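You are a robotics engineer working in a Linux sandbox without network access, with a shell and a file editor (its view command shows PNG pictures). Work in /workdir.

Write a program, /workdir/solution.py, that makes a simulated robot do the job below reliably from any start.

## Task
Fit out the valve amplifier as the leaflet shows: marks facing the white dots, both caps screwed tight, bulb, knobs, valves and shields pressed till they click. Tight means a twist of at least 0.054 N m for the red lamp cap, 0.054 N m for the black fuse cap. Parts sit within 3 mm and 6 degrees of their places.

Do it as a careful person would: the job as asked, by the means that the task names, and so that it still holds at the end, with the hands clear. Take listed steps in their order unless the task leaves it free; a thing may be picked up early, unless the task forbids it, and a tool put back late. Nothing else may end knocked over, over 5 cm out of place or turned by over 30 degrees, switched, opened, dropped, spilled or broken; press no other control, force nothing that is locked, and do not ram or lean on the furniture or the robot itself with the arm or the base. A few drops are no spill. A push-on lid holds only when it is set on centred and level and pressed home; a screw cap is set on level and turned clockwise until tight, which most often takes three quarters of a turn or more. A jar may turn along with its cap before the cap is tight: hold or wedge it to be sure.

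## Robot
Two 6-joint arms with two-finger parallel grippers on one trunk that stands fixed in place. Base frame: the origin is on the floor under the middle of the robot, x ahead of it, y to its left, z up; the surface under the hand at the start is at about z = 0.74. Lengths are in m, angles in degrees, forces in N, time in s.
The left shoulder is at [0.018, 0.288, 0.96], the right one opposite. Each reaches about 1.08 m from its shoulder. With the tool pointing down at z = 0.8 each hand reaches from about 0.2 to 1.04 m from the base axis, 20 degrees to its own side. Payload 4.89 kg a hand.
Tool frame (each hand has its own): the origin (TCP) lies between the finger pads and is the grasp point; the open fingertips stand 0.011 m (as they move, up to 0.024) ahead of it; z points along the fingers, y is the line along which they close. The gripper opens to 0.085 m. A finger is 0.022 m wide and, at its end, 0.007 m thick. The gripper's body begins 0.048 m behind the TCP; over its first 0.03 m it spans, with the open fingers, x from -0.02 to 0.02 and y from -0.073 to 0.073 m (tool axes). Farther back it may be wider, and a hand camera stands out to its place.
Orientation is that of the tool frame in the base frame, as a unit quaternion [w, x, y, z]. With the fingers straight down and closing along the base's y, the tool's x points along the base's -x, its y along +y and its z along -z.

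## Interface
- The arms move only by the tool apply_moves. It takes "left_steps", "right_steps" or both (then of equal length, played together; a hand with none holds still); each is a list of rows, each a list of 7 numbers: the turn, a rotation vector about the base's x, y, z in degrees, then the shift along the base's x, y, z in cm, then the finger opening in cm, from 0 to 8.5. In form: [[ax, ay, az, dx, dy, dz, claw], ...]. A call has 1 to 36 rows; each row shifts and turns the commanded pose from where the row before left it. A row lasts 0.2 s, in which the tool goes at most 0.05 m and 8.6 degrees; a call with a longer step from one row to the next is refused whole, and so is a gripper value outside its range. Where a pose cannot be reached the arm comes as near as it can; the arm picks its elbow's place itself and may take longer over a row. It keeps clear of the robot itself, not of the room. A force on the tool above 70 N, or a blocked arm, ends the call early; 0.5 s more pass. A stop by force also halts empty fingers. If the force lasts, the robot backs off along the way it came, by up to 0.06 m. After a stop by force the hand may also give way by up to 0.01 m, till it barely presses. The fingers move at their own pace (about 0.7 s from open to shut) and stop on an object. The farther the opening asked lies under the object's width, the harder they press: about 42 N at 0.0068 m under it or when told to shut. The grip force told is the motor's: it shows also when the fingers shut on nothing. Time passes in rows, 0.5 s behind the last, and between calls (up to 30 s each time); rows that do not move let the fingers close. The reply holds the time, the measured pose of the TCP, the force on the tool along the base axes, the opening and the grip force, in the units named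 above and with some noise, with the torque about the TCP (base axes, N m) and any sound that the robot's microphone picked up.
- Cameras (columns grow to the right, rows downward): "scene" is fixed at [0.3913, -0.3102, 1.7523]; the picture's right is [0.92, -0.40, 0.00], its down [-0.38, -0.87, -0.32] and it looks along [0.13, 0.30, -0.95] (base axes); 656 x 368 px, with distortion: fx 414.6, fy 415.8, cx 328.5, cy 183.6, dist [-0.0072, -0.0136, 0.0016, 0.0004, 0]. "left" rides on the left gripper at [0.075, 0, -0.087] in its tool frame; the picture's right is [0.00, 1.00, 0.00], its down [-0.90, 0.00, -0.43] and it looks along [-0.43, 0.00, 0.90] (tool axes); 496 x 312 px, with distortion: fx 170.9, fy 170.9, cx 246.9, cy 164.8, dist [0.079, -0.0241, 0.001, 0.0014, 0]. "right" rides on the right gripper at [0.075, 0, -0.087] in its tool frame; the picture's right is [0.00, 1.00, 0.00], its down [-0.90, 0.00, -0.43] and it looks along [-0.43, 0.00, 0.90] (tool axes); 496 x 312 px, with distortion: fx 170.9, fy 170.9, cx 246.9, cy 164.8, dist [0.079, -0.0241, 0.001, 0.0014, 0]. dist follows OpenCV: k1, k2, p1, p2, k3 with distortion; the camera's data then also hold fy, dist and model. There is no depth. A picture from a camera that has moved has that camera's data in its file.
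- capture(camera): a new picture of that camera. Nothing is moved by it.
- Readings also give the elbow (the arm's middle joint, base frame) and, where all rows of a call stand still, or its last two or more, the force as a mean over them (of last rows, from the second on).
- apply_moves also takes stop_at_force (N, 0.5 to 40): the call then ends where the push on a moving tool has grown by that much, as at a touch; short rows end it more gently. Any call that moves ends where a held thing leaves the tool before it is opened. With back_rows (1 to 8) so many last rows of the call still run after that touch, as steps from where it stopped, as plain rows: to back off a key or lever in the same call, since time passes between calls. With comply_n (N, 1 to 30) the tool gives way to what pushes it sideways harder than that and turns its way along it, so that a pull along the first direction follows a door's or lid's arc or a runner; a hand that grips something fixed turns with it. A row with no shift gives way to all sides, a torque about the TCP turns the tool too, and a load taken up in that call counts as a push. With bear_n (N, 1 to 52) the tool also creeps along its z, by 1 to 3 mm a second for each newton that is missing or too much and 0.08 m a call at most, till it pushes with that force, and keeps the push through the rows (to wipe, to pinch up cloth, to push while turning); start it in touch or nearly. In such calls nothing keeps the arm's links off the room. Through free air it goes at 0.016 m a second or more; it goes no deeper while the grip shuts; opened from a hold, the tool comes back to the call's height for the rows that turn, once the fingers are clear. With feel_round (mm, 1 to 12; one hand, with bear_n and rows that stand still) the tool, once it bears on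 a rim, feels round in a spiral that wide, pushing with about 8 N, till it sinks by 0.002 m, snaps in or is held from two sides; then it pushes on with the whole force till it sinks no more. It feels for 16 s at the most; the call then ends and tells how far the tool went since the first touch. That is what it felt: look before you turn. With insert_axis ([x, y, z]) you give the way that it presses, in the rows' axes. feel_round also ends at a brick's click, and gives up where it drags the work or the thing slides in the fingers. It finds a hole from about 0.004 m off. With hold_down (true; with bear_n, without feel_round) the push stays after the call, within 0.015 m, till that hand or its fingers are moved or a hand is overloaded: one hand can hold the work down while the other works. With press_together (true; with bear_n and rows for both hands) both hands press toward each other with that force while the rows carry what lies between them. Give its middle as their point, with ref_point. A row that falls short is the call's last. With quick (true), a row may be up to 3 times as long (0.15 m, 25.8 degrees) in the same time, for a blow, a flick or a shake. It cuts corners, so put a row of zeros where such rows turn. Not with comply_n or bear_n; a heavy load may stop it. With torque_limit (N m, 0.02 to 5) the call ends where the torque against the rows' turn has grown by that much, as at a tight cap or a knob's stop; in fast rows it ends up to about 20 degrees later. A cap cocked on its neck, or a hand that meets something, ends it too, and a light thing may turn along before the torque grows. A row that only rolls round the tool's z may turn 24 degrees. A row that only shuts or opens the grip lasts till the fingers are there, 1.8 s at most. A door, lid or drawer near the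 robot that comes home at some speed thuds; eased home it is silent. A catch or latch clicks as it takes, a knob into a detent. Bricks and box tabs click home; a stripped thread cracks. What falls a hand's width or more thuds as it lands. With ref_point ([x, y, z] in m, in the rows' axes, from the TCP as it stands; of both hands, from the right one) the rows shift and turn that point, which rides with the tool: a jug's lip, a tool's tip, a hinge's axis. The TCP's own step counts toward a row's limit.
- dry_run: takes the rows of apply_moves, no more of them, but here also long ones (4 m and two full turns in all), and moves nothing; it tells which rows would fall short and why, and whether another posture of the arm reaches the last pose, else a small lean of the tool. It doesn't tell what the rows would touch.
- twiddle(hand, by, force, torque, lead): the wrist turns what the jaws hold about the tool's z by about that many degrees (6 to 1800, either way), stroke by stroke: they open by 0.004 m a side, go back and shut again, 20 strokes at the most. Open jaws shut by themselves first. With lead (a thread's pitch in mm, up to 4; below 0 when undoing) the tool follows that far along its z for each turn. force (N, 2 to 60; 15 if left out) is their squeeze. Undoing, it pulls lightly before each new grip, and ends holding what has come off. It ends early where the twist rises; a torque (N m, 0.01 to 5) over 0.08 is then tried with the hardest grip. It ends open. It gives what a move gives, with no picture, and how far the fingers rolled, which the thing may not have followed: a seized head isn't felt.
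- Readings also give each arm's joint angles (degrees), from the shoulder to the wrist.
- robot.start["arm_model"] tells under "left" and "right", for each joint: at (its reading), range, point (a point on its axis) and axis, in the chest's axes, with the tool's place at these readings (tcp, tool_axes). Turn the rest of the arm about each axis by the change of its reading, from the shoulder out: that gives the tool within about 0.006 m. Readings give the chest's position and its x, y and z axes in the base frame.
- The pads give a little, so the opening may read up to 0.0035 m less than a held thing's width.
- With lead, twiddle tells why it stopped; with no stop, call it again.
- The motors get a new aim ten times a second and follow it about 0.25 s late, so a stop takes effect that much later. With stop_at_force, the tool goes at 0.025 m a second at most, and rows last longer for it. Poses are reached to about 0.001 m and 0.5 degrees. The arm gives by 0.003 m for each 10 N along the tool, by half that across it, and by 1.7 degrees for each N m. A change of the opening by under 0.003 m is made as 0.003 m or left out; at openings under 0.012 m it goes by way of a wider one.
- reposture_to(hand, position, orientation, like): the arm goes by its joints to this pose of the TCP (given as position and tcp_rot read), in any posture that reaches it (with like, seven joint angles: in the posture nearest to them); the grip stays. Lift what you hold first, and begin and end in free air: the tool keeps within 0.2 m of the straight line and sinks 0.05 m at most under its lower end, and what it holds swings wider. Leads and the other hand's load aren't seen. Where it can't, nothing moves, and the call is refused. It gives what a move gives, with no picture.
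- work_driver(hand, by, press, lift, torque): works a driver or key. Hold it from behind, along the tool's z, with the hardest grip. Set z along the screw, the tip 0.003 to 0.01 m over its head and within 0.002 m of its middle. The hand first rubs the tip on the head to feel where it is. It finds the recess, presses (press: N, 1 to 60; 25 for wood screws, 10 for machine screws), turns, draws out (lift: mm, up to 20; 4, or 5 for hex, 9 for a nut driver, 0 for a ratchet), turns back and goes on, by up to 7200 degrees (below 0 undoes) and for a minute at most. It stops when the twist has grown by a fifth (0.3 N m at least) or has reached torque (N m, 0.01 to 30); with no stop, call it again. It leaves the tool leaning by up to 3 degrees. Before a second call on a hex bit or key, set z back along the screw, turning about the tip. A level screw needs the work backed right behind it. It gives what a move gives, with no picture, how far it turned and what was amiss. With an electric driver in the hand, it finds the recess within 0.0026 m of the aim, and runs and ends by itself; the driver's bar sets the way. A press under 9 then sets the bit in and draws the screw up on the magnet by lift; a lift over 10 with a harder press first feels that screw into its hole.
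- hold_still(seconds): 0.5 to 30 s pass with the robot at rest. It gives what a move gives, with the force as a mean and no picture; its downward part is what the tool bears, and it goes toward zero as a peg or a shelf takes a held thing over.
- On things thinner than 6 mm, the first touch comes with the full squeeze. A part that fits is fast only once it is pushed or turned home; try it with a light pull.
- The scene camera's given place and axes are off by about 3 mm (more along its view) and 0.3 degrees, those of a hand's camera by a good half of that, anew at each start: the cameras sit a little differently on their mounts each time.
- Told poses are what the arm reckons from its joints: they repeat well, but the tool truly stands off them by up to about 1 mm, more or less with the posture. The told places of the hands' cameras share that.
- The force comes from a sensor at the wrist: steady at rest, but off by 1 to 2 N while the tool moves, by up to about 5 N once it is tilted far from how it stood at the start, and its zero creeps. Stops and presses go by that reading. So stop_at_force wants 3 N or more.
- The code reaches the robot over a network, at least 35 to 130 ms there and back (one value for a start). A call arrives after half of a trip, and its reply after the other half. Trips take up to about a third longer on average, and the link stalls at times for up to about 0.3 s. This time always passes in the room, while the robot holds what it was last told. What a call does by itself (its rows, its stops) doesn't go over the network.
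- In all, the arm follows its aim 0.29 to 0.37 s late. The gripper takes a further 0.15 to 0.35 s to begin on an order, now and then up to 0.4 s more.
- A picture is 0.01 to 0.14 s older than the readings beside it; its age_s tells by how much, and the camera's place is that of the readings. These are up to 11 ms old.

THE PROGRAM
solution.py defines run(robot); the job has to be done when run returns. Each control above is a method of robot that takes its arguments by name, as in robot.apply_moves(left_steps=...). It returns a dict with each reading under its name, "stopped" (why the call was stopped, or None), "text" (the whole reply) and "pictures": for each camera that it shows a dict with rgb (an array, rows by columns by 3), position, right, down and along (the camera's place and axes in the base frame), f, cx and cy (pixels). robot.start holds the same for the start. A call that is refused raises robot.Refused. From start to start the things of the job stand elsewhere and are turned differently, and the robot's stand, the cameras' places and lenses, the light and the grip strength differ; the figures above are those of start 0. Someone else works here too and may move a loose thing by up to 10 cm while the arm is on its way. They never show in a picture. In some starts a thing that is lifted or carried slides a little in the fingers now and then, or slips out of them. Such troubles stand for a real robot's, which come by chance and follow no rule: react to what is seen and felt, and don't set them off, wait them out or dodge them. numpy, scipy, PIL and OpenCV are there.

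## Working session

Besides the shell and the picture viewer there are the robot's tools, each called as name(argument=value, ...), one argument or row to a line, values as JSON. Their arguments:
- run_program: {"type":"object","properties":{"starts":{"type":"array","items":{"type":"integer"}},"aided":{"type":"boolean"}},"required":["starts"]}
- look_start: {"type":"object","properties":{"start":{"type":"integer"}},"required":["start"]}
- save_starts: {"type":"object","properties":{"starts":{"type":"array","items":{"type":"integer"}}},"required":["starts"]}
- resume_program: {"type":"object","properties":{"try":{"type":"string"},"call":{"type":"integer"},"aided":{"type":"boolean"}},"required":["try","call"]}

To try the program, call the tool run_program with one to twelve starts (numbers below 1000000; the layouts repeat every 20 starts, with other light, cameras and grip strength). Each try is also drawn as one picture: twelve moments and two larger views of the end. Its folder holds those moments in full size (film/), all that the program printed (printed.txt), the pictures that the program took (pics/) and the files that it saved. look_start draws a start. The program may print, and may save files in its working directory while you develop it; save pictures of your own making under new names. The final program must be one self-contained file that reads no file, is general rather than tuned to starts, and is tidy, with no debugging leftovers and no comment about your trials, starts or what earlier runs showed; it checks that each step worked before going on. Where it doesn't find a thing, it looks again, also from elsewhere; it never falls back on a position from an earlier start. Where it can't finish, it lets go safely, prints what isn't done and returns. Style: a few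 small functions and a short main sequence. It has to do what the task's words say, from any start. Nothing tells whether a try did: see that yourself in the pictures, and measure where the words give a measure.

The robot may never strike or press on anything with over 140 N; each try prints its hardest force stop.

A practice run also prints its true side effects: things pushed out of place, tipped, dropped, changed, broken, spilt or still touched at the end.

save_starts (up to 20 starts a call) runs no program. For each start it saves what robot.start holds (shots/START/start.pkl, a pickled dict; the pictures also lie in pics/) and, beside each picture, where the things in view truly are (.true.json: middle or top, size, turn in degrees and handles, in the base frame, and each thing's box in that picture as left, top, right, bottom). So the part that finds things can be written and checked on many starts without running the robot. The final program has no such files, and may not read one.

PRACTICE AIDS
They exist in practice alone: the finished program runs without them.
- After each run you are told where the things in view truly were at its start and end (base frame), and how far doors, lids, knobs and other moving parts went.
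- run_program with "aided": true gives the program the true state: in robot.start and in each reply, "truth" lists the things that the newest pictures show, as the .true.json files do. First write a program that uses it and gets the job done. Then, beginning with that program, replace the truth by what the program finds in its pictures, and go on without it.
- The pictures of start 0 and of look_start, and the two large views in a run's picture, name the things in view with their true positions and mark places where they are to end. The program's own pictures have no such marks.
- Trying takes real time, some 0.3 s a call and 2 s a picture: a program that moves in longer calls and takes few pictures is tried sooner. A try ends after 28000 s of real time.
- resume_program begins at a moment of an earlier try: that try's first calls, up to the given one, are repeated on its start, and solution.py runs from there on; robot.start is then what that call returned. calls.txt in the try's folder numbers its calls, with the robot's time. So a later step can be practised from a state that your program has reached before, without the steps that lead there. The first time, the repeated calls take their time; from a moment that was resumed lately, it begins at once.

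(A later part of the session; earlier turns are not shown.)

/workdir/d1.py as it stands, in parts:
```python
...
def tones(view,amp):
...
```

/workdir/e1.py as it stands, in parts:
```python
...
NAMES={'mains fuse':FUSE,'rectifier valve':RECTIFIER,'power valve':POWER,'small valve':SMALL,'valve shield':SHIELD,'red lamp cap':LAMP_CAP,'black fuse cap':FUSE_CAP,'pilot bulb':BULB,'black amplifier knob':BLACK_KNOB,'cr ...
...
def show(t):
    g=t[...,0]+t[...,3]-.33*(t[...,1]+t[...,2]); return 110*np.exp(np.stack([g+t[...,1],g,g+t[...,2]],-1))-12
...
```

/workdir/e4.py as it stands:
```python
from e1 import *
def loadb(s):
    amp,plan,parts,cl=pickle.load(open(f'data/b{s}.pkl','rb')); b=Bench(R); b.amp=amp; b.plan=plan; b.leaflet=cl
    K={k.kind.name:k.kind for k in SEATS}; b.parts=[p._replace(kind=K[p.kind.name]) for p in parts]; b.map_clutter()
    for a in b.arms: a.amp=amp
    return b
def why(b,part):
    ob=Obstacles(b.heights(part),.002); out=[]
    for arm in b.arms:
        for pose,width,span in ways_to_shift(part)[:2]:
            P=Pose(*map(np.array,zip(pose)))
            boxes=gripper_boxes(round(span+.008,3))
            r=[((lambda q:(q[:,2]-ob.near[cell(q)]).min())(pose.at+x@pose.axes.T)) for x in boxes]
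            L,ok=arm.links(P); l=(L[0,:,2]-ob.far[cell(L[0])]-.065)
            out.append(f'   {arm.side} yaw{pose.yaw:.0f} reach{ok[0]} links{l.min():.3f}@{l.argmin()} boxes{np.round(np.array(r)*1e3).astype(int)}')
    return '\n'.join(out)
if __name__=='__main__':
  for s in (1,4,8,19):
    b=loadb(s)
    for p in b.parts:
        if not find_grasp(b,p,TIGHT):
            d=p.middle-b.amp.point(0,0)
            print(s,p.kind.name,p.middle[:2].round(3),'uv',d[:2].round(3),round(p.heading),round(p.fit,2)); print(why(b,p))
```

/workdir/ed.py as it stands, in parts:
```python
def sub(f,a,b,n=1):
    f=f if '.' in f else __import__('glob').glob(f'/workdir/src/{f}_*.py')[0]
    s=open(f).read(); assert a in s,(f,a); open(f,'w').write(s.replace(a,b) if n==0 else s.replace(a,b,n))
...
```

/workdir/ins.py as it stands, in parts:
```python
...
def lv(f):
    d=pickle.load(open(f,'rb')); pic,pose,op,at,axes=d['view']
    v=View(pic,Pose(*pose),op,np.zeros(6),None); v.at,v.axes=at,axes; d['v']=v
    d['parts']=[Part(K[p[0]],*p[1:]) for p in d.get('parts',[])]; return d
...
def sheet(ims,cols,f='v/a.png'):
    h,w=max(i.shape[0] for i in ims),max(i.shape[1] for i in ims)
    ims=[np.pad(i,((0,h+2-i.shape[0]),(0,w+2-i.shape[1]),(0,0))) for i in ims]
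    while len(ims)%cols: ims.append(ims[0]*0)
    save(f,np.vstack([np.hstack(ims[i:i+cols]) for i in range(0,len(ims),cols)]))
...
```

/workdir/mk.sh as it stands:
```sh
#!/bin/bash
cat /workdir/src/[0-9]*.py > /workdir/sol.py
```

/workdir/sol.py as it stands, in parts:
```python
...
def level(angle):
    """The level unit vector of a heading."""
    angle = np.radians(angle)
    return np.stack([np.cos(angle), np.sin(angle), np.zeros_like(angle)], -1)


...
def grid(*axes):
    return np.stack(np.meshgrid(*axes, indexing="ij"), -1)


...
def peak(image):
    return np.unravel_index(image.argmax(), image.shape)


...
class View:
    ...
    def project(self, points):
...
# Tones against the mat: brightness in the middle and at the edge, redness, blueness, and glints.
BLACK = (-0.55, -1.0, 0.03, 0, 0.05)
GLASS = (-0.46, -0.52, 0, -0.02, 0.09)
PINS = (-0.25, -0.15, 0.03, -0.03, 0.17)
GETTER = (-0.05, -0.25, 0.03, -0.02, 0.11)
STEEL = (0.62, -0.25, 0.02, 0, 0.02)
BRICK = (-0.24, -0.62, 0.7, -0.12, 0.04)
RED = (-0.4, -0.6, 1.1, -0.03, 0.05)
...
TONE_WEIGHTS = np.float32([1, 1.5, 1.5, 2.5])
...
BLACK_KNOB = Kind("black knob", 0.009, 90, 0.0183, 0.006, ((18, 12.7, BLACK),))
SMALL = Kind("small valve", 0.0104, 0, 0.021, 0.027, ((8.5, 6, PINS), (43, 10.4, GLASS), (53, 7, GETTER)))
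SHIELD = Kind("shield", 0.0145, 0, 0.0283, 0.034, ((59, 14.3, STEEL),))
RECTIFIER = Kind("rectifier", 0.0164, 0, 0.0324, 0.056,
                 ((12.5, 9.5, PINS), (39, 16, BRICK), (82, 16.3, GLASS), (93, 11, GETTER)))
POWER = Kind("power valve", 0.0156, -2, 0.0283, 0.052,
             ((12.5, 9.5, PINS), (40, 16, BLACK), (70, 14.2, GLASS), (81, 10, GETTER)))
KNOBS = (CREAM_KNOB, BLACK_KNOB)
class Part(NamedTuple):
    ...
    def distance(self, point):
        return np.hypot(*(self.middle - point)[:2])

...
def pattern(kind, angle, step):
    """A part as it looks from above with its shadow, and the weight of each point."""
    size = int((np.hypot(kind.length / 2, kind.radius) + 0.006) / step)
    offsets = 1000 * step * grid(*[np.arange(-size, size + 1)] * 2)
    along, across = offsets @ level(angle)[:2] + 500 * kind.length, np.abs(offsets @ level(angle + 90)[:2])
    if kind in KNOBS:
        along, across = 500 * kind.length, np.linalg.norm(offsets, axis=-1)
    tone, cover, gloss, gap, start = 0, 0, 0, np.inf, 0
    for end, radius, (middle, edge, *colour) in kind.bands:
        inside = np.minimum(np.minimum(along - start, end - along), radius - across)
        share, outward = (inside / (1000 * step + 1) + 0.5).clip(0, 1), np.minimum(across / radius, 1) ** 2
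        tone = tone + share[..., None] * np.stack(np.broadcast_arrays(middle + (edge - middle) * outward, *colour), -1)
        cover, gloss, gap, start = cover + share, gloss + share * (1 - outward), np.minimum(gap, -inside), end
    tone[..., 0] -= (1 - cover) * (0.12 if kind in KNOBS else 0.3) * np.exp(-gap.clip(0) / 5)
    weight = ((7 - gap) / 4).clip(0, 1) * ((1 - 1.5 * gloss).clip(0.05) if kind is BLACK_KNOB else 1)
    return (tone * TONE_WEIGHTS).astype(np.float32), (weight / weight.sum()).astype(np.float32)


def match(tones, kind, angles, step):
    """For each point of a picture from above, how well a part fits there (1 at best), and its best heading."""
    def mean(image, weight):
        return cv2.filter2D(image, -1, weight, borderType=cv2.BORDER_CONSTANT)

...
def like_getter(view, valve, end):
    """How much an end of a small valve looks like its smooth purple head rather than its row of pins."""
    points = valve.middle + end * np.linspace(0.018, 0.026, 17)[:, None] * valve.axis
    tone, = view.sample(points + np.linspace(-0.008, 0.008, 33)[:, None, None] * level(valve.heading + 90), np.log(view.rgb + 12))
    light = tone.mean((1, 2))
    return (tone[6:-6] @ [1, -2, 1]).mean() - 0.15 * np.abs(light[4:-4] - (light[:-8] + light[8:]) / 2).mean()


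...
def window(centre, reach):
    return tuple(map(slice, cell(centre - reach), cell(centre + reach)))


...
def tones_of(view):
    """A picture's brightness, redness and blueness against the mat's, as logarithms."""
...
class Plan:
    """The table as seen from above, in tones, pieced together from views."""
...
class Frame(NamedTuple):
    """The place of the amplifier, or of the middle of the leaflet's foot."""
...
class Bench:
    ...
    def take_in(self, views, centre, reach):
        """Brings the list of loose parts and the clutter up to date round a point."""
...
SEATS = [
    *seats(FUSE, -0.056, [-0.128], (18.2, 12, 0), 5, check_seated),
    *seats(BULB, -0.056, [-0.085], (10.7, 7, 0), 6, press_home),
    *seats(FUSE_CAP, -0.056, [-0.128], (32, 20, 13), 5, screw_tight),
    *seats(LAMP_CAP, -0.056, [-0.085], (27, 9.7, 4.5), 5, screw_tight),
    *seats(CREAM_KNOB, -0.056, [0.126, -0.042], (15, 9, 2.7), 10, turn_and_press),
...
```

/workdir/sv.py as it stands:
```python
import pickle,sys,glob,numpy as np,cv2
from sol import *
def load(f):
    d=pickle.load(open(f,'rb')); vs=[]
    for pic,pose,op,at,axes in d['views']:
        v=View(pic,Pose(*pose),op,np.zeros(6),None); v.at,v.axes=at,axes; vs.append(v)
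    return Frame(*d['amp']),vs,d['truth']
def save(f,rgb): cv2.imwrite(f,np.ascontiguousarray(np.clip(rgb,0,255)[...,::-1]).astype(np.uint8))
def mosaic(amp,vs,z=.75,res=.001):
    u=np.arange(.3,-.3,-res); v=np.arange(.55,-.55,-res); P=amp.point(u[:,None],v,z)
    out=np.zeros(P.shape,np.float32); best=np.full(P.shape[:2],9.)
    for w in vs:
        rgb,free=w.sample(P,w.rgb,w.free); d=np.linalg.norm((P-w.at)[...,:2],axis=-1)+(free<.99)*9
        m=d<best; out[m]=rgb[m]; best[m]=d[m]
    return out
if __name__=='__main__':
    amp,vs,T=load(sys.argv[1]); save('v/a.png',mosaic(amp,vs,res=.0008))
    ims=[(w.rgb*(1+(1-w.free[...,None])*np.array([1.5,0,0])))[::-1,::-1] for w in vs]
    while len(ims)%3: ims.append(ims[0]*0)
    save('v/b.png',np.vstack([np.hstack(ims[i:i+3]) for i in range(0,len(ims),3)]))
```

View /workdir/runs/015_start3/film.png

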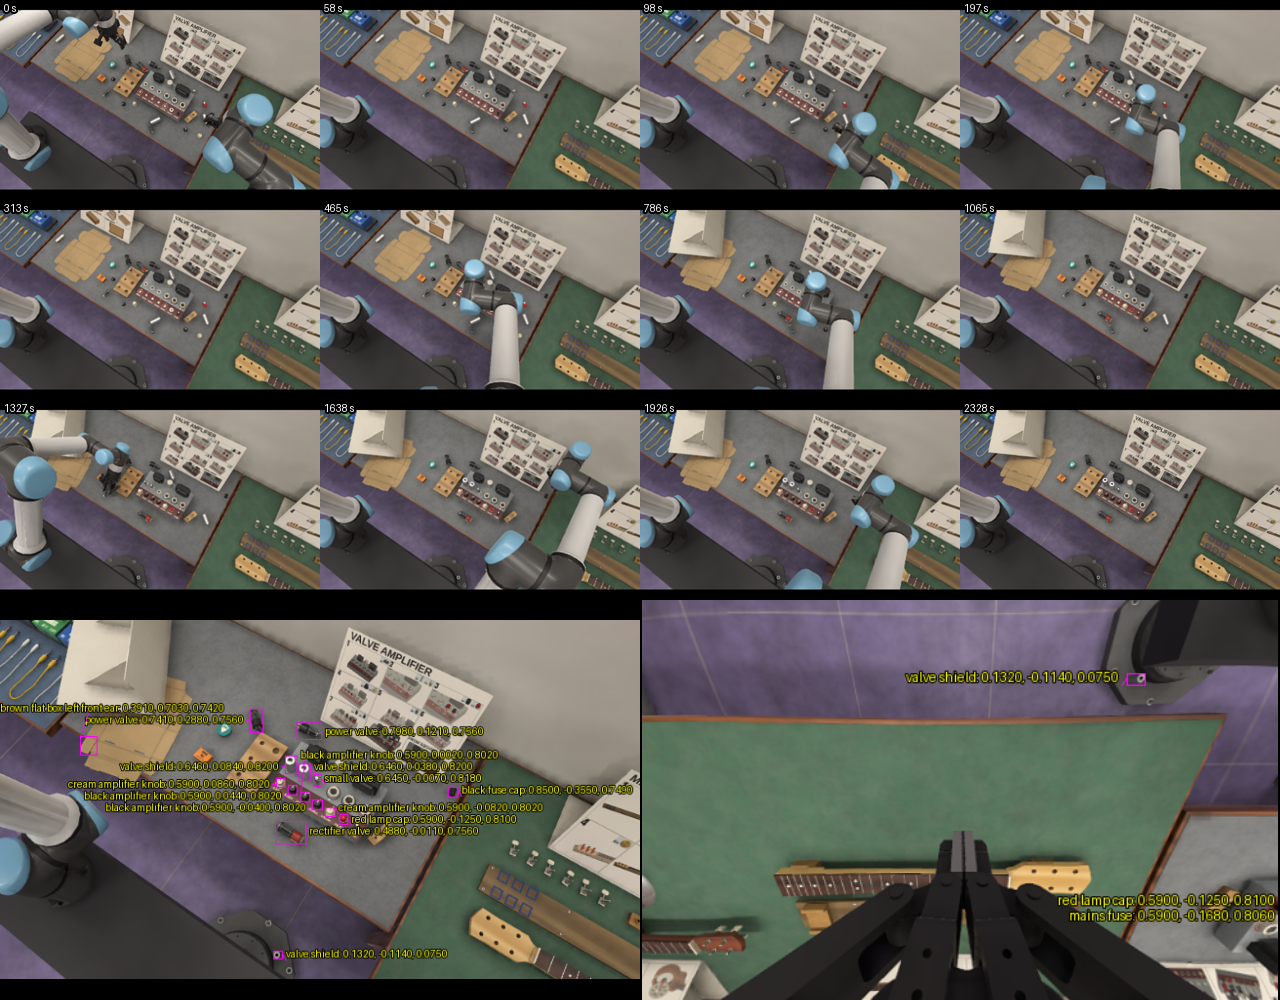

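```bash
cd /workdir && f=runs/015_start3/log.txt; grep -E '^  #(22[0-9]|23[0-9]|2[4-7][0-9]) [LR]' $f | cut -c1-170; cat > t9.py <<'E'
from ins import *
ims=[]
for f in ('runs/015_start3/insp_008.pkl','runs/015_start8/insp_041.pkl','runs/015_start3/insp_021.pkl','runs/015_start3/insp_026.pkl'):
    d=lv(f); v=d['v']; t=tones_of(v); g=t[...,0]-.33*(t[...,1]+t[...,2])
    a=v.rgb.copy(); cv2.circle(a,tuple(v.project(d['asked'][1]).astype(int).tolist()),22,(255,255,0),1)
    ims+=[a,110*np.exp(np.stack([g+t[...,1],g,g+t[...,2]],-1))-12]
sheet(ims,2)
E
python3 t9.py
```

```text
  #220 L 2  t 556.9 [0.753, 0.2037, 0.7653] F [0.2, -0.2, 1.2] w 0.0325 36.3 
  #221 L 4  t 558.4 [0.7526, 0.2037, 0.7947] F [-0.2, 0.1, 0.0] w 0.0325 35.7 
  #222 L 15  t 562.2 [0.4885, 0.0141, 0.7777] F [-0.2, 0.0, 0.6] w 0.0325 36.0 
  #223 L 20 {'stop_at_force': 3} t 565.7 [0.4885, 0.0142, 0.7654] F [-0.2, 0.0, 1.4] w 0.0325 36.2 heard: thud, thud | row15 FSTOP
  #224 L 2  t 567.1 [0.4885, 0.0142, 0.7654] F [0.2, 0.0, 1.1] w 0.0409 0.1 
  #225 L 3  t 568.4 [0.488, 0.0145, 0.8049] F [-0.3, 0.3, 0.2] w 0.0409 0.0 
  #226 L 23  t 573.8 [0.5415, 0.0681, 0.8231] F [-0.4, -0.1, 0.9] w 0.0409 0.1 
  #228 L 35  t 586.3 [0.4702, 0.0122, 0.8117] F [-0.1, -1.9, 2.4] w 0.0329 0.1 
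  #229 L 1  t 587.3 [0.4701, 0.0122, 0.8117] F [0.1, -2.0, 2.3] w 0.0329 0.0 
  #230 L 1  t 588.2 [0.4709, 0.0129, 0.8115] F [-0.1, -2.0, 2.2] w 0.0329 0.1 
  #231 L 9 {'stop_at_force': 6} t 590.0 [0.471, 0.0125, 0.7928] F [-1.0, -2.0, 2.4] w 0.0329 0.2 row6 FSTOP
  #232 L 29  t 596.5 [0.5309, 0.263, 0.9141] F [-0.1, -0.1, 0.6] w 0.0329 0.1 
  #234 L 8  t 598.9 [0.6897, 0.2613, 0.9129] F [-0.5, -0.2, 1.1] w 0.0329 0.0 
  #236 L 9  t 601.7 [0.8593, 0.2615, 0.9127] F [-0.7, 0.2, 1.0] w 0.0329 0.1 
  #238 L 14  t 605.3 [0.531, 0.0611, 0.9129] F [0.2, -0.1, 1.0] w 0.0329 0.0 
  #240 L 8  t 607.7 [0.6899, 0.0622, 0.9128] F [-0.4, -0.2, 0.9] w 0.0329 0.1 
  #242 L 12  t 610.9 [0.8224, -0.0039, 0.9127] F [-0.4, -0.1, 0.6] w 0.0329 0.0 
  #244 L 29  t 617.5 [0.2793, 0.8211, 1.0503] F [-0.1, -0.2, 0.5] w 0.0329 0.0 
  #245 R 23  t 622.8 [0.5294, -0.1382, 0.9128] F [-0.1, -0.6, 0.0] w 0.0 26.6 
  #247 R 9  t 625.4 [0.6901, -0.1389, 0.9127] F [-0.4, -0.8, -0.2] w 0.0 26.7 
  #249 R 9  t 628.0 [0.8597, -0.1385, 0.9132] F [-0.6, -0.9, -0.6] w 0.0 26.4 
  #251 R 14  t 631.7 [0.5301, -0.3386, 0.9128] F [-0.2, -0.9, -0.3] w 0.0 26.7 
  #253 R 8  t 634.1 [0.6897, -0.338, 0.9133] F [0.0, -0.7, -0.2] w 0.0 26.9 
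  #255 R 9  t 636.7 [0.8604, -0.3384, 0.9129] F [-0.3, -0.4, 0.0] w 0.0 26.8 
  #257 R 24  t 663.9 [0.2804, -0.821, 1.0508] F [0.2, -0.9, -0.1] w 0.0 26.7 
  #258 L 26  t 669.8 [0.9378, 0.2955, 0.8253] F [-2.1, 0.0, 4.9] w 0.0329 0.1 
  #260 L 22  t 677.8 [0.6134, 0.2741, 0.8224] F [0.1, -0.2, 0.9] w 0.0329 0.1 
  #262 L 6  t 681.8 [0.6734, 0.2726, 0.8228] F [-0.3, -0.1, 0.7] w 0.0329 0.1 
  #264 L 11  t 686.8 [0.755, 0.2205, 0.8227] F [-0.6, 0.3, 0.7] w 0.0329 0.1 
  #266 L 11  t 692.3 [0.9185, 0.3275, 0.8323] F [-26.5, -18.7, 17.5] w 0.0312 0.1 
  #268 L 5  t 696.1 [0.9469, 0.3381, 0.8136] F [0.2, -0.2, 0.6] w 0.0329 0.1 
  #270 L 27  t 705.2 [0.2787, 0.8185, 1.05] F [0.0, -0.5, 0.8] w 0.0329 0.0 
  #271 R 24  t 710.7 [0.9027, -0.4067, 0.823] F [-0.5, -0.7, -0.2] w 0.0 26.0 
  #273 R 13  t 718.9 [0.8066, -0.2706, 0.8224] F [0.2, -0.8, 0.0] w 0.0 26.7 
  #275 R 24  t 728.3 [0.7169, -0.2824, 0.8111] F [-0.6, -4.5, 1.6] w 0.0359 0.0 
  #276 R 1  t 729.2 [0.7169, -0.2824, 0.8111] F [-0.8, -4.5, 1.6] w 0.0359 0.1 
  #277 R 1  t 730.1 [0.7174, -0.2831, 0.81] F [-1.0, -4.4, 1.5] w 0.0359 0.1 
  #278 R 1  t 731.0 [0.717, -0.2823, 0.8111] F [-0.8, -4.6, 1.3] w 0.0359 0.0 
  #279 R 1  t 731.8 [0.7177, -0.2831, 0.8098] F [-0.9, -4.6, 1.6] w 0.0359 0.0 
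```

View /workdir/v/a.png

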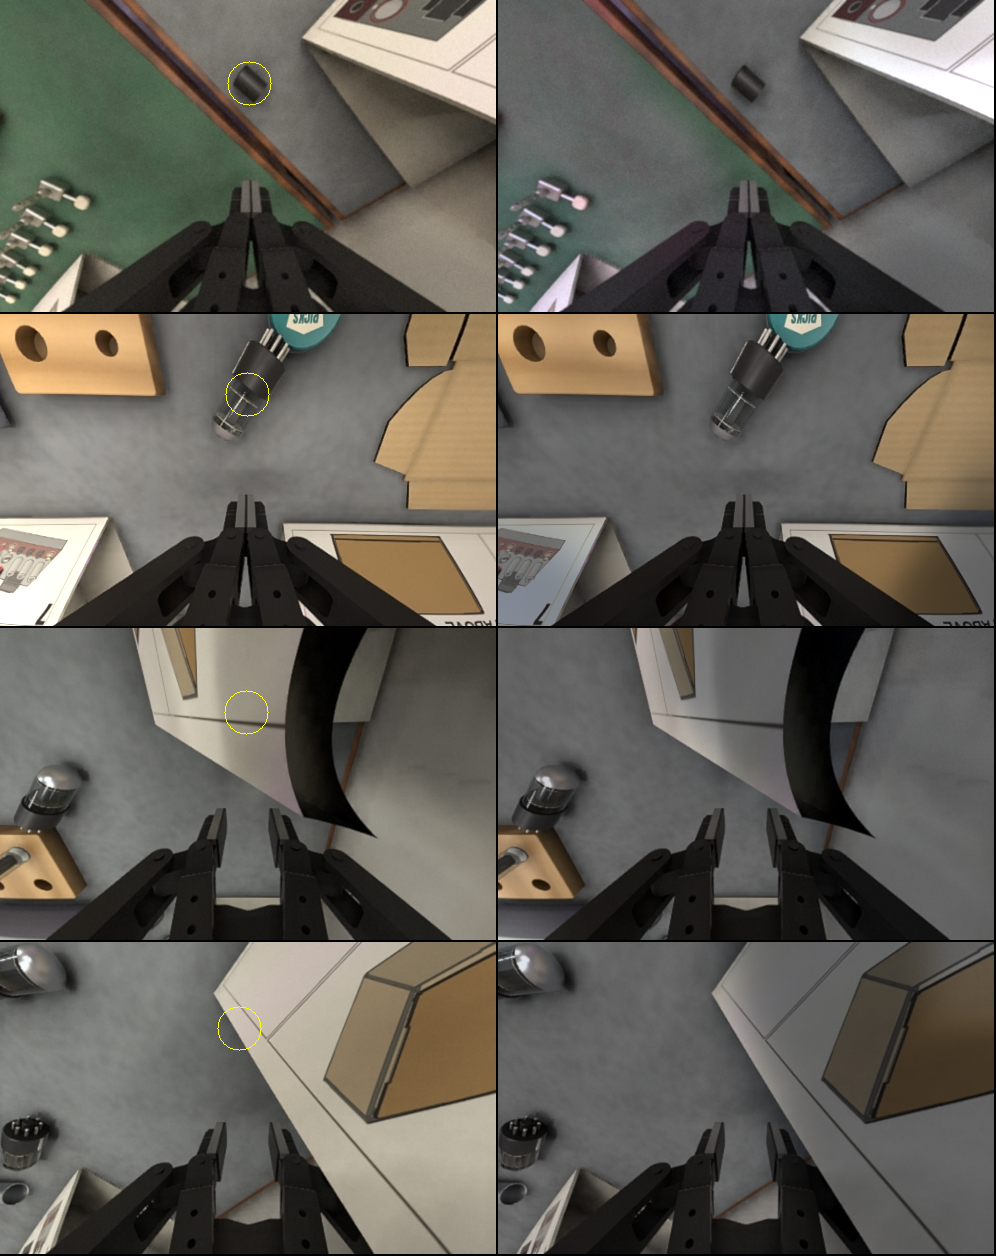

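```bash
cd /workdir && cat > t9.py <<'E'
from e4 import *
from ins import lv,sheet
ims=[]
for s,f in ((3,'runs/015_start3/insp_008.pkl'),(8,'runs/015_start8/insp_041.pkl')):
    b=loadb(s); d=lv(f); v=d['v']; b.candidates=list(b.parts); c=d['asked'][1]
    print([(p.kind.name,p.middle.round(3),round(p.fit,2)) for p in b.parts if p.distance(c)<.05])
    a=window(c,.15); ims.append(cv2.resize(show(b.plan.tones[a]),None,fx=2.5,fy=2.5))
    b.loaded=[SEATS[i] for i in d['loaded']]
    b.take_in([v],c,.07)
    print([(p.kind.name,p.middle.round(3),round(p.heading),round(p.fit,2)) for p in b.candidates if p.distance(c)<.05])
    print([(p.kind.name,p.middle.round(3),round(p.fit,2)) for p in b.parts if p.distance(c)<.05])
    ims.append(cv2.resize(show(b.plan.tones[a]),None,fx=2.5,fy=2.5)); ims.append(cv2.resize(np.dstack([b.plan.mat()[a]*255]*3),None,fx=2.5,fy=2.5))
sheet(ims,3)
E
python3 t9.py
```

```text
[('fuse cap', array([ 0.849, -0.354,  0.749]), np.float32(0.91))]
[]
[]
[('power valve', array([0.711, 0.467, 0.756]), np.float32(0.72))]
[('power valve', array([0.711, 0.467, 0.756]), 329, np.float32(0.68)), ('power valve', array([0.689, 0.477, 0.756]), 249, np.float32(0.57)), ('power valve', array([0.732, 0.467, 0.756]), 57, np.float32(0.55)), ('power valve', array([0.722, 0.45 , 0.756]), 259, np.float32(0.54)), ('power valve', array([0.708, 0.484, 0.756]), 63, np.float32(0.57))]
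[('power valve', array([0.711, 0.467, 0.756]), np.float32(0.68))]
```

View /workdir/v/a.png

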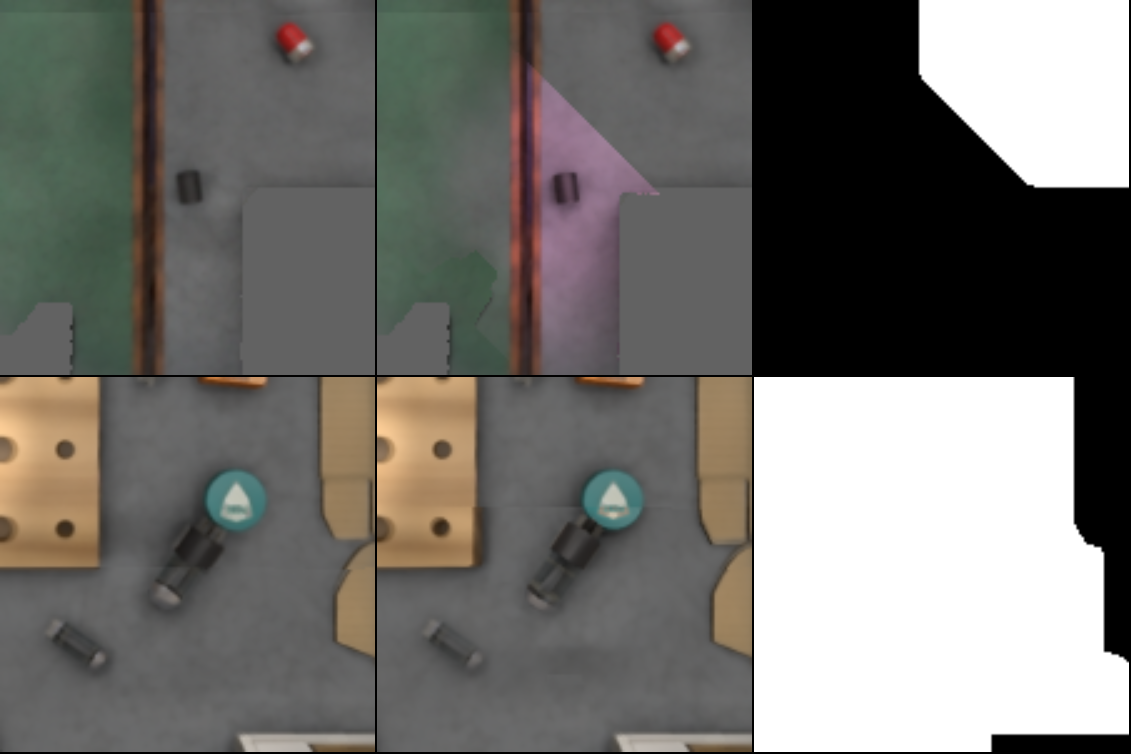

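```bash
cd /workdir && cat > t9.py <<'E'
from e4 import *
from ins import lv,sheet
ims=[]
for s,f in ((2,'runs/015_start2/insp_040.pkl'),(2,'runs/015_start2/insp_041.pkl'),(3,'runs/015_start3/insp_019.pkl')):
    b=loadb(s); d=lv(f); v=d['v']; b.candidates=list(b.parts); c=d['asked'][1]; b.amp=Frame(*d['amp'])
    print([(p.kind.name,p.middle.round(3),round(p.fit,2)) for p in b.parts if p.distance(c)<.05])
    a=window(c,.15); ims.append(v.rgb)
    b.loaded=[SEATS[i] for i in d['loaded']]
    b.take_in([v],c,.07)
    print([(p.kind.name,p.middle.round(3).tolist(),round(p.heading),round(float(p.fit),2)) for p in b.candidates if p.distance(c)<.05])
    print([(p.kind.name,p.middle.round(3),round(p.fit,2)) for p in b.parts if p.distance(c)<.05])
    ims.append(cv2.resize(show(b.plan.tones[a]),None,fx=2,fy=2)); ims.append(cv2.resize(np.dstack([b.plan.mat()[a]*255]*3),None,fx=2,fy=2))
sheet(ims,3)
E
python3 t9.py
```

```text
[('rectifier', array([ 0.388, -0.129,  0.756]), np.float32(0.91))]
[('small valve', [0.38, -0.111, 0.75], 95, 0.68), ('small valve', [0.391, -0.126, 0.75], 11, 0.56), ('small valve', [0.391, -0.106, 0.75], 339, 0.59), ('small valve', [0.378, -0.102, 0.75], 97, 0.58), ('rectifier', [0.389, -0.135, 0.756], 101, 0.91), ('power valve', [0.382, -0.097, 0.756], 93, 0.53), ('power valve', [0.402, -0.117, 0.756], 327, 0.51)]
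[('rectifier', array([ 0.389, -0.135,  0.756]), np.float32(0.91))]
[('black knob', array([ 0.46 , -0.004,  0.749]), np.float32(0.9))]
[('small valve', [0.441, -0.037, 0.75], 47, 0.67), ('small valve', [0.455, -0.053, 0.75], 227, 0.57), ('small valve', [0.438, -0.045, 0.75], 267, 0.58), ('small valve', [0.432, -0.033, 0.75], 177, 0.57), ('rectifier', [0.463, -0.058, 0.756], 137, 0.89), ('power valve', [0.436, -0.049, 0.756], 223, 0.55), ('power valve', [0.451, -0.033, 0.756], 49, 0.51), ('power valve', [0.431, -0.031, 0.756], 149, 0.5)]
[]
[('rectifier', array([0.744, 0.178, 0.756]), np.float32(0.84))]
[('fuse cap', [0.753, 0.203, 0.749], 167, 0.58), ('lamp cap', [0.746, 0.16, 0.75], 267, 0.66), ('small valve', [0.753, 0.202, 0.75], 167, 0.59), ('small valve', [0.749, 0.181, 0.75], 343, 0.54), ('rectifier', [0.743, 0.173, 0.756], 73, 0.88), ('rectifier', [0.762, 0.164, 0.756], 23, 0.68), ('power valve', [0.742, 0.199, 0.756], 165, 0.5), ('power valve', [0.764, 0.194, 0.756], 347, 0.49)]
[('small valve', array([0.753, 0.202, 0.75 ]), np.float32(0.59))]
```

View /workdir/v/a.png

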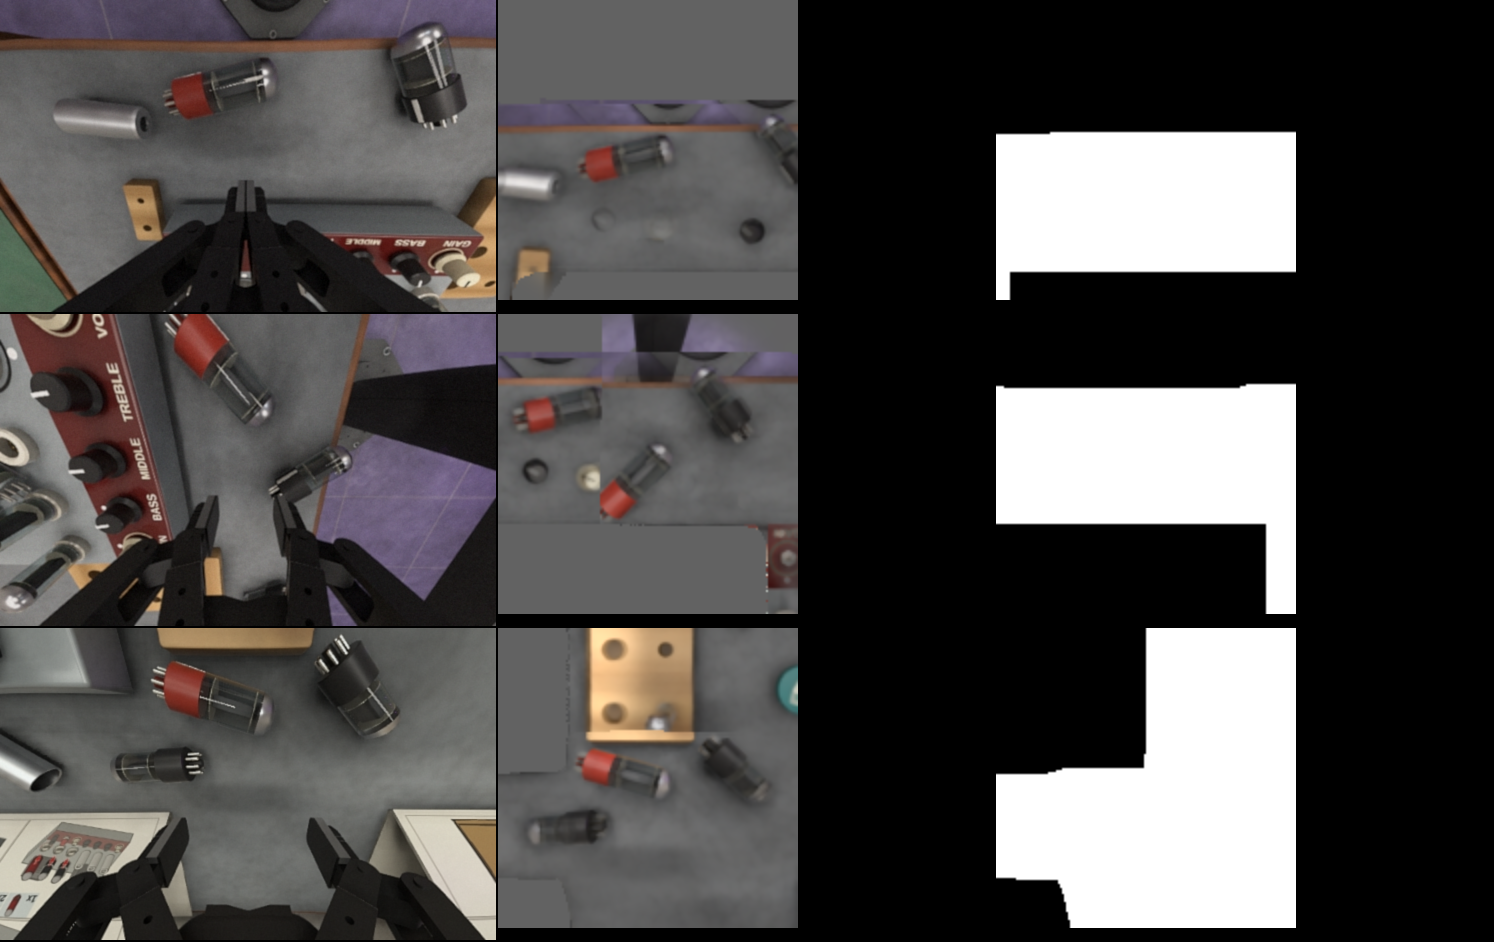

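```bash
cd /workdir && cat > tp.py <<'E'
from e4 import *
from ins import lv,sheet
import collections
# aligned crops in tones, 1 mm, of each kind; centred on the truth
def cropt(tones,p,c):
    k=p.kind; size=int((np.hypot(k.length/2,k.radius)+.006)/.001); o=.001*grid(*[np.arange(-size,size+1)]*2)
    P=c[:2]+o[...,:1]*level(p.heading)[:2]+o[...,1:]*level(p.heading+90)[:2]
    return cv2.remap(tones,((P-ORIGIN)/CELL)[...,::-1].astype(np.float32),None,cv2.INTER_CUBIC)
C=collections.defaultdict(list)
for s in range(20):
    b=loadb(s); _,vs,T=load(f'data/{s}.pkl')
    for p in b.parts:
        if p.kind is SMALL:
            v=min(vs,key=lambda v:np.linalg.norm(v.at-p.middle))
            if like_getter(v,p,-1)>like_getter(v,p,1): p=p._replace(heading=p.heading+180)
        C[p.kind.name].append(('s',cropt(b.plan.tones,p,p.middle)))
for f in sorted(glob.glob('runs/01[35]*/insp*.pkl')):
    d=lv(f)
    for p in d['parts']:
        ts=[t for t in d['truth'] or [] if NAMES.get(t['name']) is p.kind and p.distance(t['centre'])<.008]
        if p.in_wood or not(ts or p.fit>.85): continue
        pl=Plan(); pl.add([d['v']]); C[p.kind.name].append(('i',cropt(pl.tones,p,p.middle)))
pickle.dump(dict(C),open('data/crops.pkl','wb'))
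ims=[]
for n,L in C.items():
    k=next(s.kind for s in SEATS if s.kind.name==n); t,w=pattern(k,0,.001)
    print(n,len(L),sum(a=='i' for a,_ in L))
    row=[np.mean([c for a,c in L if a==x],0) for x in 'si']+[t/TONE_WEIGHTS]
    m=t.shape[0]//2
    ims.append(np.hstack([cv2.resize(show(r)[:,max(0,m-24):m+25]*1.4,None,fx=3,fy=3) for r in row]))
sheet(ims,3)
E
python3 tp.py
```

```text
bulb 38 18
fuse cap 40 20
lamp cap 37 17
cream knob 59 19
black knob 84 24
small valve 132 73
shield 133 73
rectifier 31 11
power valve 75 35
fuse 16 16
numpy/_core/fromnumeric.py:3860: RuntimeWarning: Mean of empty slice.
  return _methods._mean(a, axis=axis, dtype=dtype,
numpy/_core/_methods.py:144: RuntimeWarning: invalid value encountered in scalar divide
  ret = ret.dtype.type(ret / rcount)
Traceback (most recent call last):
  File "/workdir/tp.py", line 30, in <module>
    ims.append(np.hstack([cv2.resize(show(r)[:,max(0,m-24):m+25]*1.4,None,fx=3,fy=3) for r in row]))
                                     ~~~~^^^
  File "/workdir/e1.py", line 8, in show
    g=t[...,0]+t[...,3]-.33*(t[...,1]+t[...,2]); return 110*np.exp(np.stack([g+t[...,1],g,g+t[...,2]],-1))-12
      ~^^^^^^^
IndexError: invalid index to scalar variable.
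```

View /workdir/v/a.png

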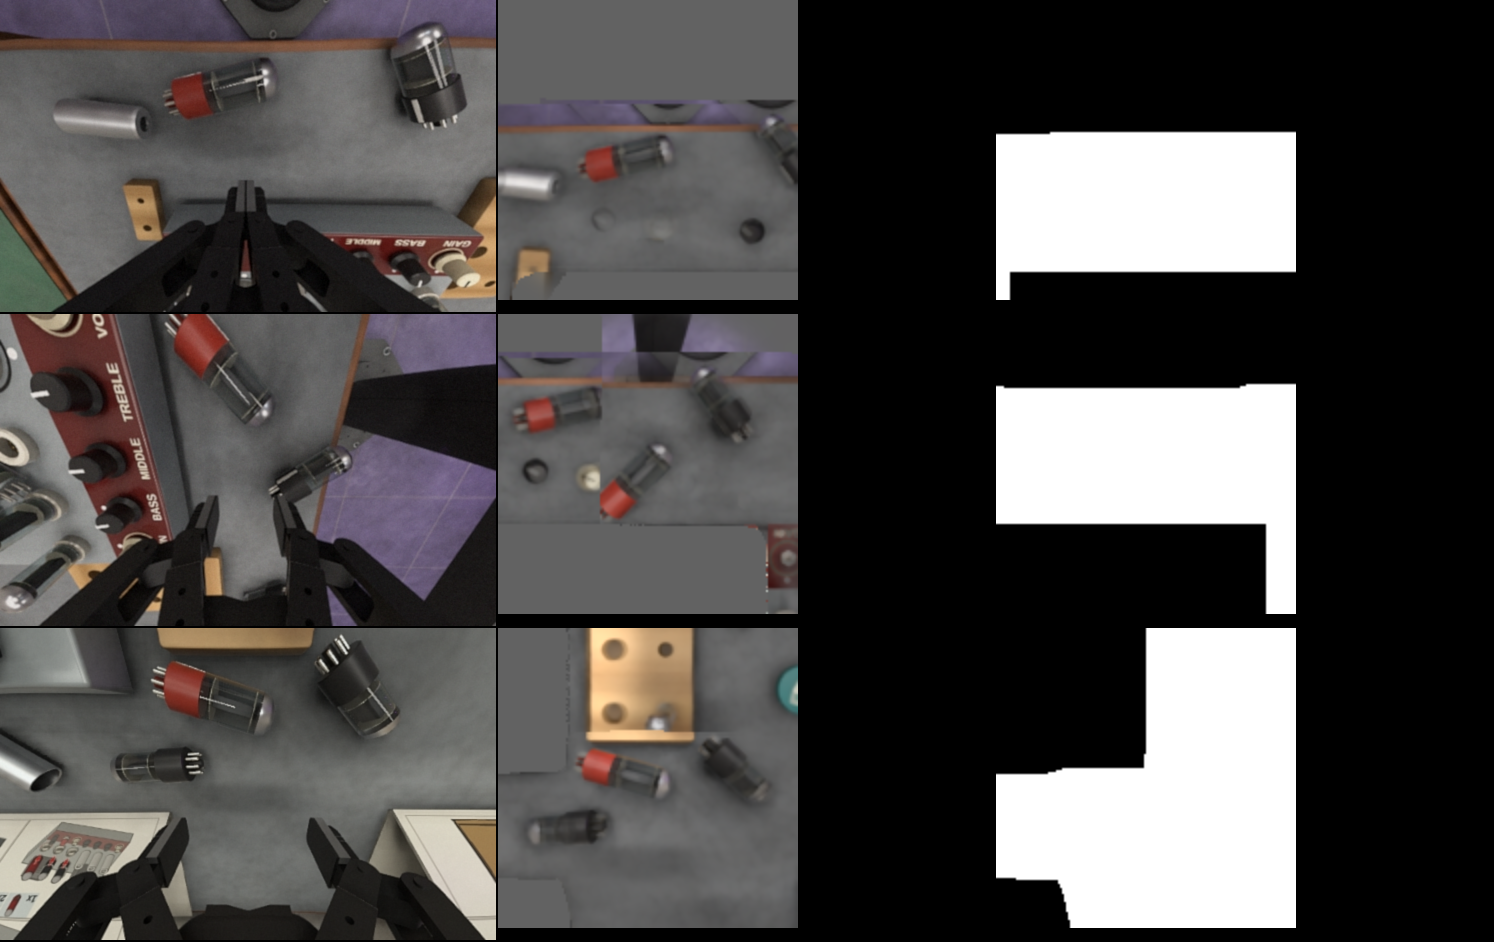

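```bash
cd /workdir && cat > tp2.py <<'E'
from e4 import *
from ins import sheet
C=pickle.load(open('data/crops.pkl','rb')); ims=[]
for n,L in C.items():
    if n=='fuse': continue
    k=next(s.kind for s in SEATS if s.kind.name==n); t,w=pattern(k,0,.001)
    row=[np.mean([c for a,c in L if a==x],0) for x in 'si']+[t/TONE_WEIGHTS]
    m=t.shape[0]//2
    ims.append(np.hstack([cv2.resize(show(r)[:,max(0,m-24):m+25]*1.4,None,fx=2.6,fy=2.6) for r in row]))
sheet(ims,3)
E
python3 tp2.py
```

```text
(no output)
```

View /workdir/v/a.png

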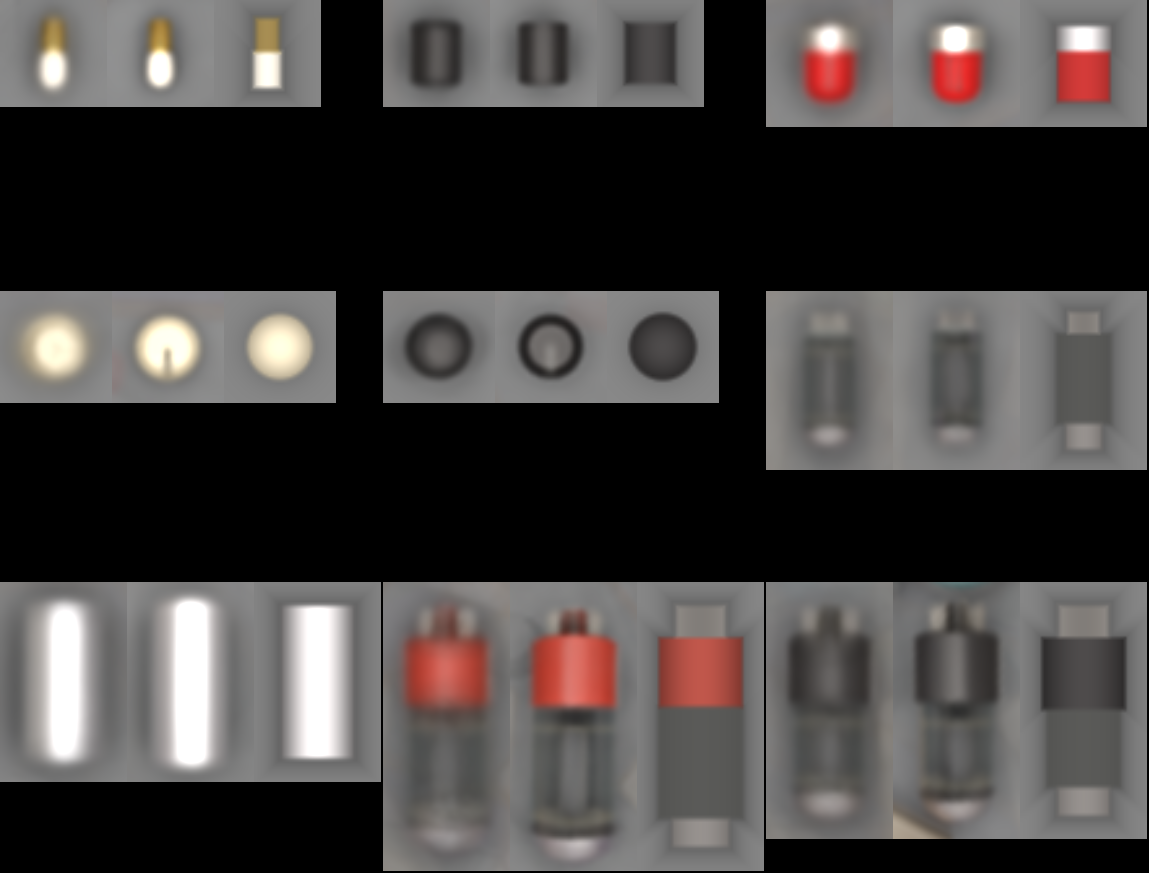

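```bash
cd /workdir && cat > tp3.py <<'E'
from e4 import *
import sol
from scipy.optimize import minimize
C=pickle.load(open('data/crops.pkl','rb'))
def patt(kind,mag,shift,shadow=.3):
    step=.001
    size = int((np.hypot(kind.length / 2, kind.radius) + 0.006) / step)
    size=C[kind.name][0][1].shape[0]//2
    offsets = 1000 * step * grid(*[np.arange(-size, size + 1)] * 2)/mag
    along, across = offsets[...,0] + 500 * kind.length+shift, np.abs(offsets[...,1])
    if kind.pitch==90:
        along, across = 500 * kind.length, np.linalg.norm(offsets, axis=-1)
    tone, cover, gloss, gap, start = 0, 0, 0, np.inf, 0
    for end, radius, (middle, edge, *colour) in kind.bands:
        inside = np.minimum(np.minimum(along - start, end - along), radius - across)
        share, outward = (inside / 3 + 0.5).clip(0, 1), np.minimum(across / radius, 1) ** 2
        tone = tone + share[..., None] * np.stack(np.broadcast_arrays(middle + (edge - middle) * outward, *colour), -1)
        cover, gloss, gap, start = cover + share, gloss + share * (1 - outward), np.minimum(gap, -inside), end
    tone[..., 0] -= (1 - cover) * shadow * np.exp(-gap.clip(0) / 5)
    weight = ((7 - gap) / 4).clip(0, 1)
    return tone*TONE_WEIGHTS,weight/weight.sum()
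def fits(X,t,w):
    light=(X[...,0]*w).sum((1,2)); own=(t[...,0]*w).sum()
    sh=np.tensordot(X,t*w[...,None],3)-.8*light*own
    tot=np.tensordot((X**2).sum(-1),w,2)+(t**2*w[...,None]).sum()-.8*(light**2+own**2)
    return 2*sh/tot
for k in (POWER,RECTIFIER,SMALL):
    X=np.array([c for a,c in C[k.name]])*TONE_WEIGHTS
    f0=fits(X,*patt(k,1,0)); X=X[f0>np.percentile(f0,12)]
    n=len(k.bands)
    def mk(x): 
        B=x[3:].reshape(n,7); return k._replace(bands=tuple((b[0]*30 if i<n-1 else k.bands[-1][0],b[1]*30,tuple(b[2:])) for i,b in enumerate(B))),x[0],x[1]*30,x[2]
    x0=np.r_[1.03,0,.3,np.array([[b[0]/30,b[1]/30,*b[2]] for b in k.bands]).ravel()]
    r=minimize(lambda x:-fits(X,*patt(*mk(x))).mean(),x0,method='L-BFGS-B',options=dict(maxiter=40,eps=1e-3))
    kk,*o=mk(r.x); print(k.name,np.median(f0).round(3),np.percentile(fits(X,*patt(kk,*o)),[0,10,50,90]).round(3),np.round(o,2))
    for b in kk.bands: print('   ',round(b[0],1),round(b[1],1),np.round(b[2],2))
E
time python3 tp3.py
```

```text
power valve 0.765 [0.633 0.755 0.834 0.868] [ 0.98 -0.54  0.5 ]
    10.4 10.5 [-0.83 -0.03  0.04 -0.06  0.2 ]
    37.0 15.1 [-0.52 -1.28  0.04 -0.02  0.05]
    74.6 13.0 [-0.63 -0.63  0.01 -0.03  0.1 ]
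    81 9.1 [ 0.   -0.22  0.07 -0.02  0.12]
rectifier 0.892 [0.839 0.891 0.925 0.937] [ 0.99 -3.16  0.35]
    9.2 10.0 [-0.59 -0.12  0.24 -0.08  0.18]
    36.0 16.1 [-0.2  -0.62  0.79 -0.14  0.04]
    83.7 14.1 [-0.47 -0.53  0.01 -0.02  0.09]
    93 9.6 [-0.03 -0.22  0.04  0.01  0.07]
small valve 0.826 [0.777 0.825 0.88  0.908] [0.95 1.03 0.36]
    7.9 7.4 [-0.3  -0.14  0.02 -0.04  0.21]
    46.4 9.3 [-0.56 -0.59 -0.   -0.02  0.11]
    53 6.7 [-0.12 -0.24  0.04 -0.01  0.2 ]
real	1m6.700s
user	2m11.932s
sys	0m0.204s
```

```bash
cd /workdir && cat ed.py; python3 - <<'E'
from ed import *
sub('2','BLACK = (-0.55, -1.0, 0.03, 0, 0.05)','BLACK = (-0.52, -1.1, 0.03, -0.01, 0.05)')
sub('2','GLASS = (-0.46, -0.52, 0, -0.02, 0.09)','GLASS = (-0.56, -0.5, 0, -0.02, 0.1)')
sub('2','PINS = (-0.25, -0.15, 0.03, -0.03, 0.17)','PINS = (-0.55, -0.1, 0.03, -0.05, 0.2)')
sub('2','GETTER = (-0.05, -0.25, 0.03, -0.02, 0.11)','GETTER = (-0.05, -0.23, 0.05, -0.01, 0.14)')
sub('2','BRICK = (-0.24, -0.62, 0.7, -0.12, 0.04)','BRICK = (-0.2, -0.62, 0.77, -0.14, 0.04)')
sub('2','((8.5, 6, PINS), (43, 10.4, GLASS), (53, 7, GETTER))','((8.5, 7, PINS), (45.5, 10.4, GLASS), (53, 6.5, GETTER))')
sub('2','((12.5, 9.5, PINS), (39, 16, BRICK), (82, 16.3, GLASS), (93, 11, GETTER))','((12.5, 10, PINS), (39, 16, BRICK), (86, 16.3, GLASS), (93, 9.5, GETTER))')
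sub('2','((12.5, 9.5, PINS), (40, 16, BLACK), (70, 14.2, GLASS), (81, 10, GETTER))','((12, 10, PINS), (38, 16, BLACK), (74, 14.2, GLASS), (81, 9, GETTER))')
sub('2','inside / (1000 * step + 1) + 0.5','inside / 3 + 0.5')
sub('2','(0.12 if kind in KNOBS else 0.3)','(0.12 if kind in KNOBS else 0.35)')
E
./mk.sh; cat > tp4.py <<'E'
from e4 import *
C=pickle.load(open('data/crops.pkl','rb'))
K={s.kind.name:s.kind for s in SEATS}
for n,L in C.items():
    k=K[n]; out=[]
    for a,c in L:
        f,h=match(np.ascontiguousarray(c),k,np.array([0,180]),.001); m=c.shape[0]//2; f=f[m-5:m+6,m-5:m+6]; i=peak(f); out.append((f.max(),i[0]-5,h[m-5:m+6,m-5:m+6][i]))
    out=np.array(out); s=np.array([a=='i' for a,c in L])
    print(n,np.percentile(out[~s,0],[0,10,50]).round(2) if (~s).any() else '',np.percentile(out[s,0],[0,10,50]).round(2),out[s,1].mean().round(1),(out[:,2]>0).mean().round(2))
E
python3 tp4.py
```

```text
def sub(f,a,b,n=1):
    f=f if '.' in f else __import__('glob').glob(f'/workdir/src/{f}_*.py')[0]
    s=open(f).read(); assert a in s,(f,a); open(f,'w').write(s.replace(a,b) if n==0 else s.replace(a,b,n))
def put(f,name,text):
    """replace a top-level def/class (or method if name starts with spaces)"""
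    import re
    f=f if '.' in f else __import__('glob').glob(f'/workdir/src/{f}_*.py')[0]
    s=open(f).read(); ind=' '*(len(name)-len(name.lstrip())); name=name.strip()
    m=re.search(rf'^{ind}(def|class) {name}\b.*\n(?:(?:{ind} .*)?\n)*',s+'\n',re.M); assert m,name
    body=m.group(0); tail=len(body)-len(body.rstrip('\n'))
    s=(s+'\n')[:m.start()]+(text.strip('\n')+'\n'*tail if text.strip() else '')+(s+'\n')[m.end():]
    open(f,'w').write(s.rstrip('\n')+'\n')
bulb [0.86 0.9  0.93] [0.91 0.91 0.93] 0.0 0.0
fuse cap [0.83 0.84 0.87] [0.86 0.86 0.89] 0.0 0.0
lamp cap [0.93 0.94 0.95] [0.94 0.94 0.95] 0.0 0.0
cream knob [0.71 0.76 0.83] [0.8  0.82 0.9 ] 0.0 0.0
black knob [0.68 0.77 0.87] [0.51 0.88 0.91] 0.0 0.0
small valve [0.59 0.73 0.82] [0.65 0.83 0.86] -0.7 0.2
shield [0.73 0.84 0.9 ] [0.78 0.85 0.89] -0.2 0.0
rectifier [0.82 0.83 0.89] [0.82 0.9  0.92] 0.0 0.0
power valve [0.6  0.67 0.8 ] [0.71 0.71 0.82] -0.1 0.0
fuse  [0.42 0.87 0.88] 0.9 0.0
```

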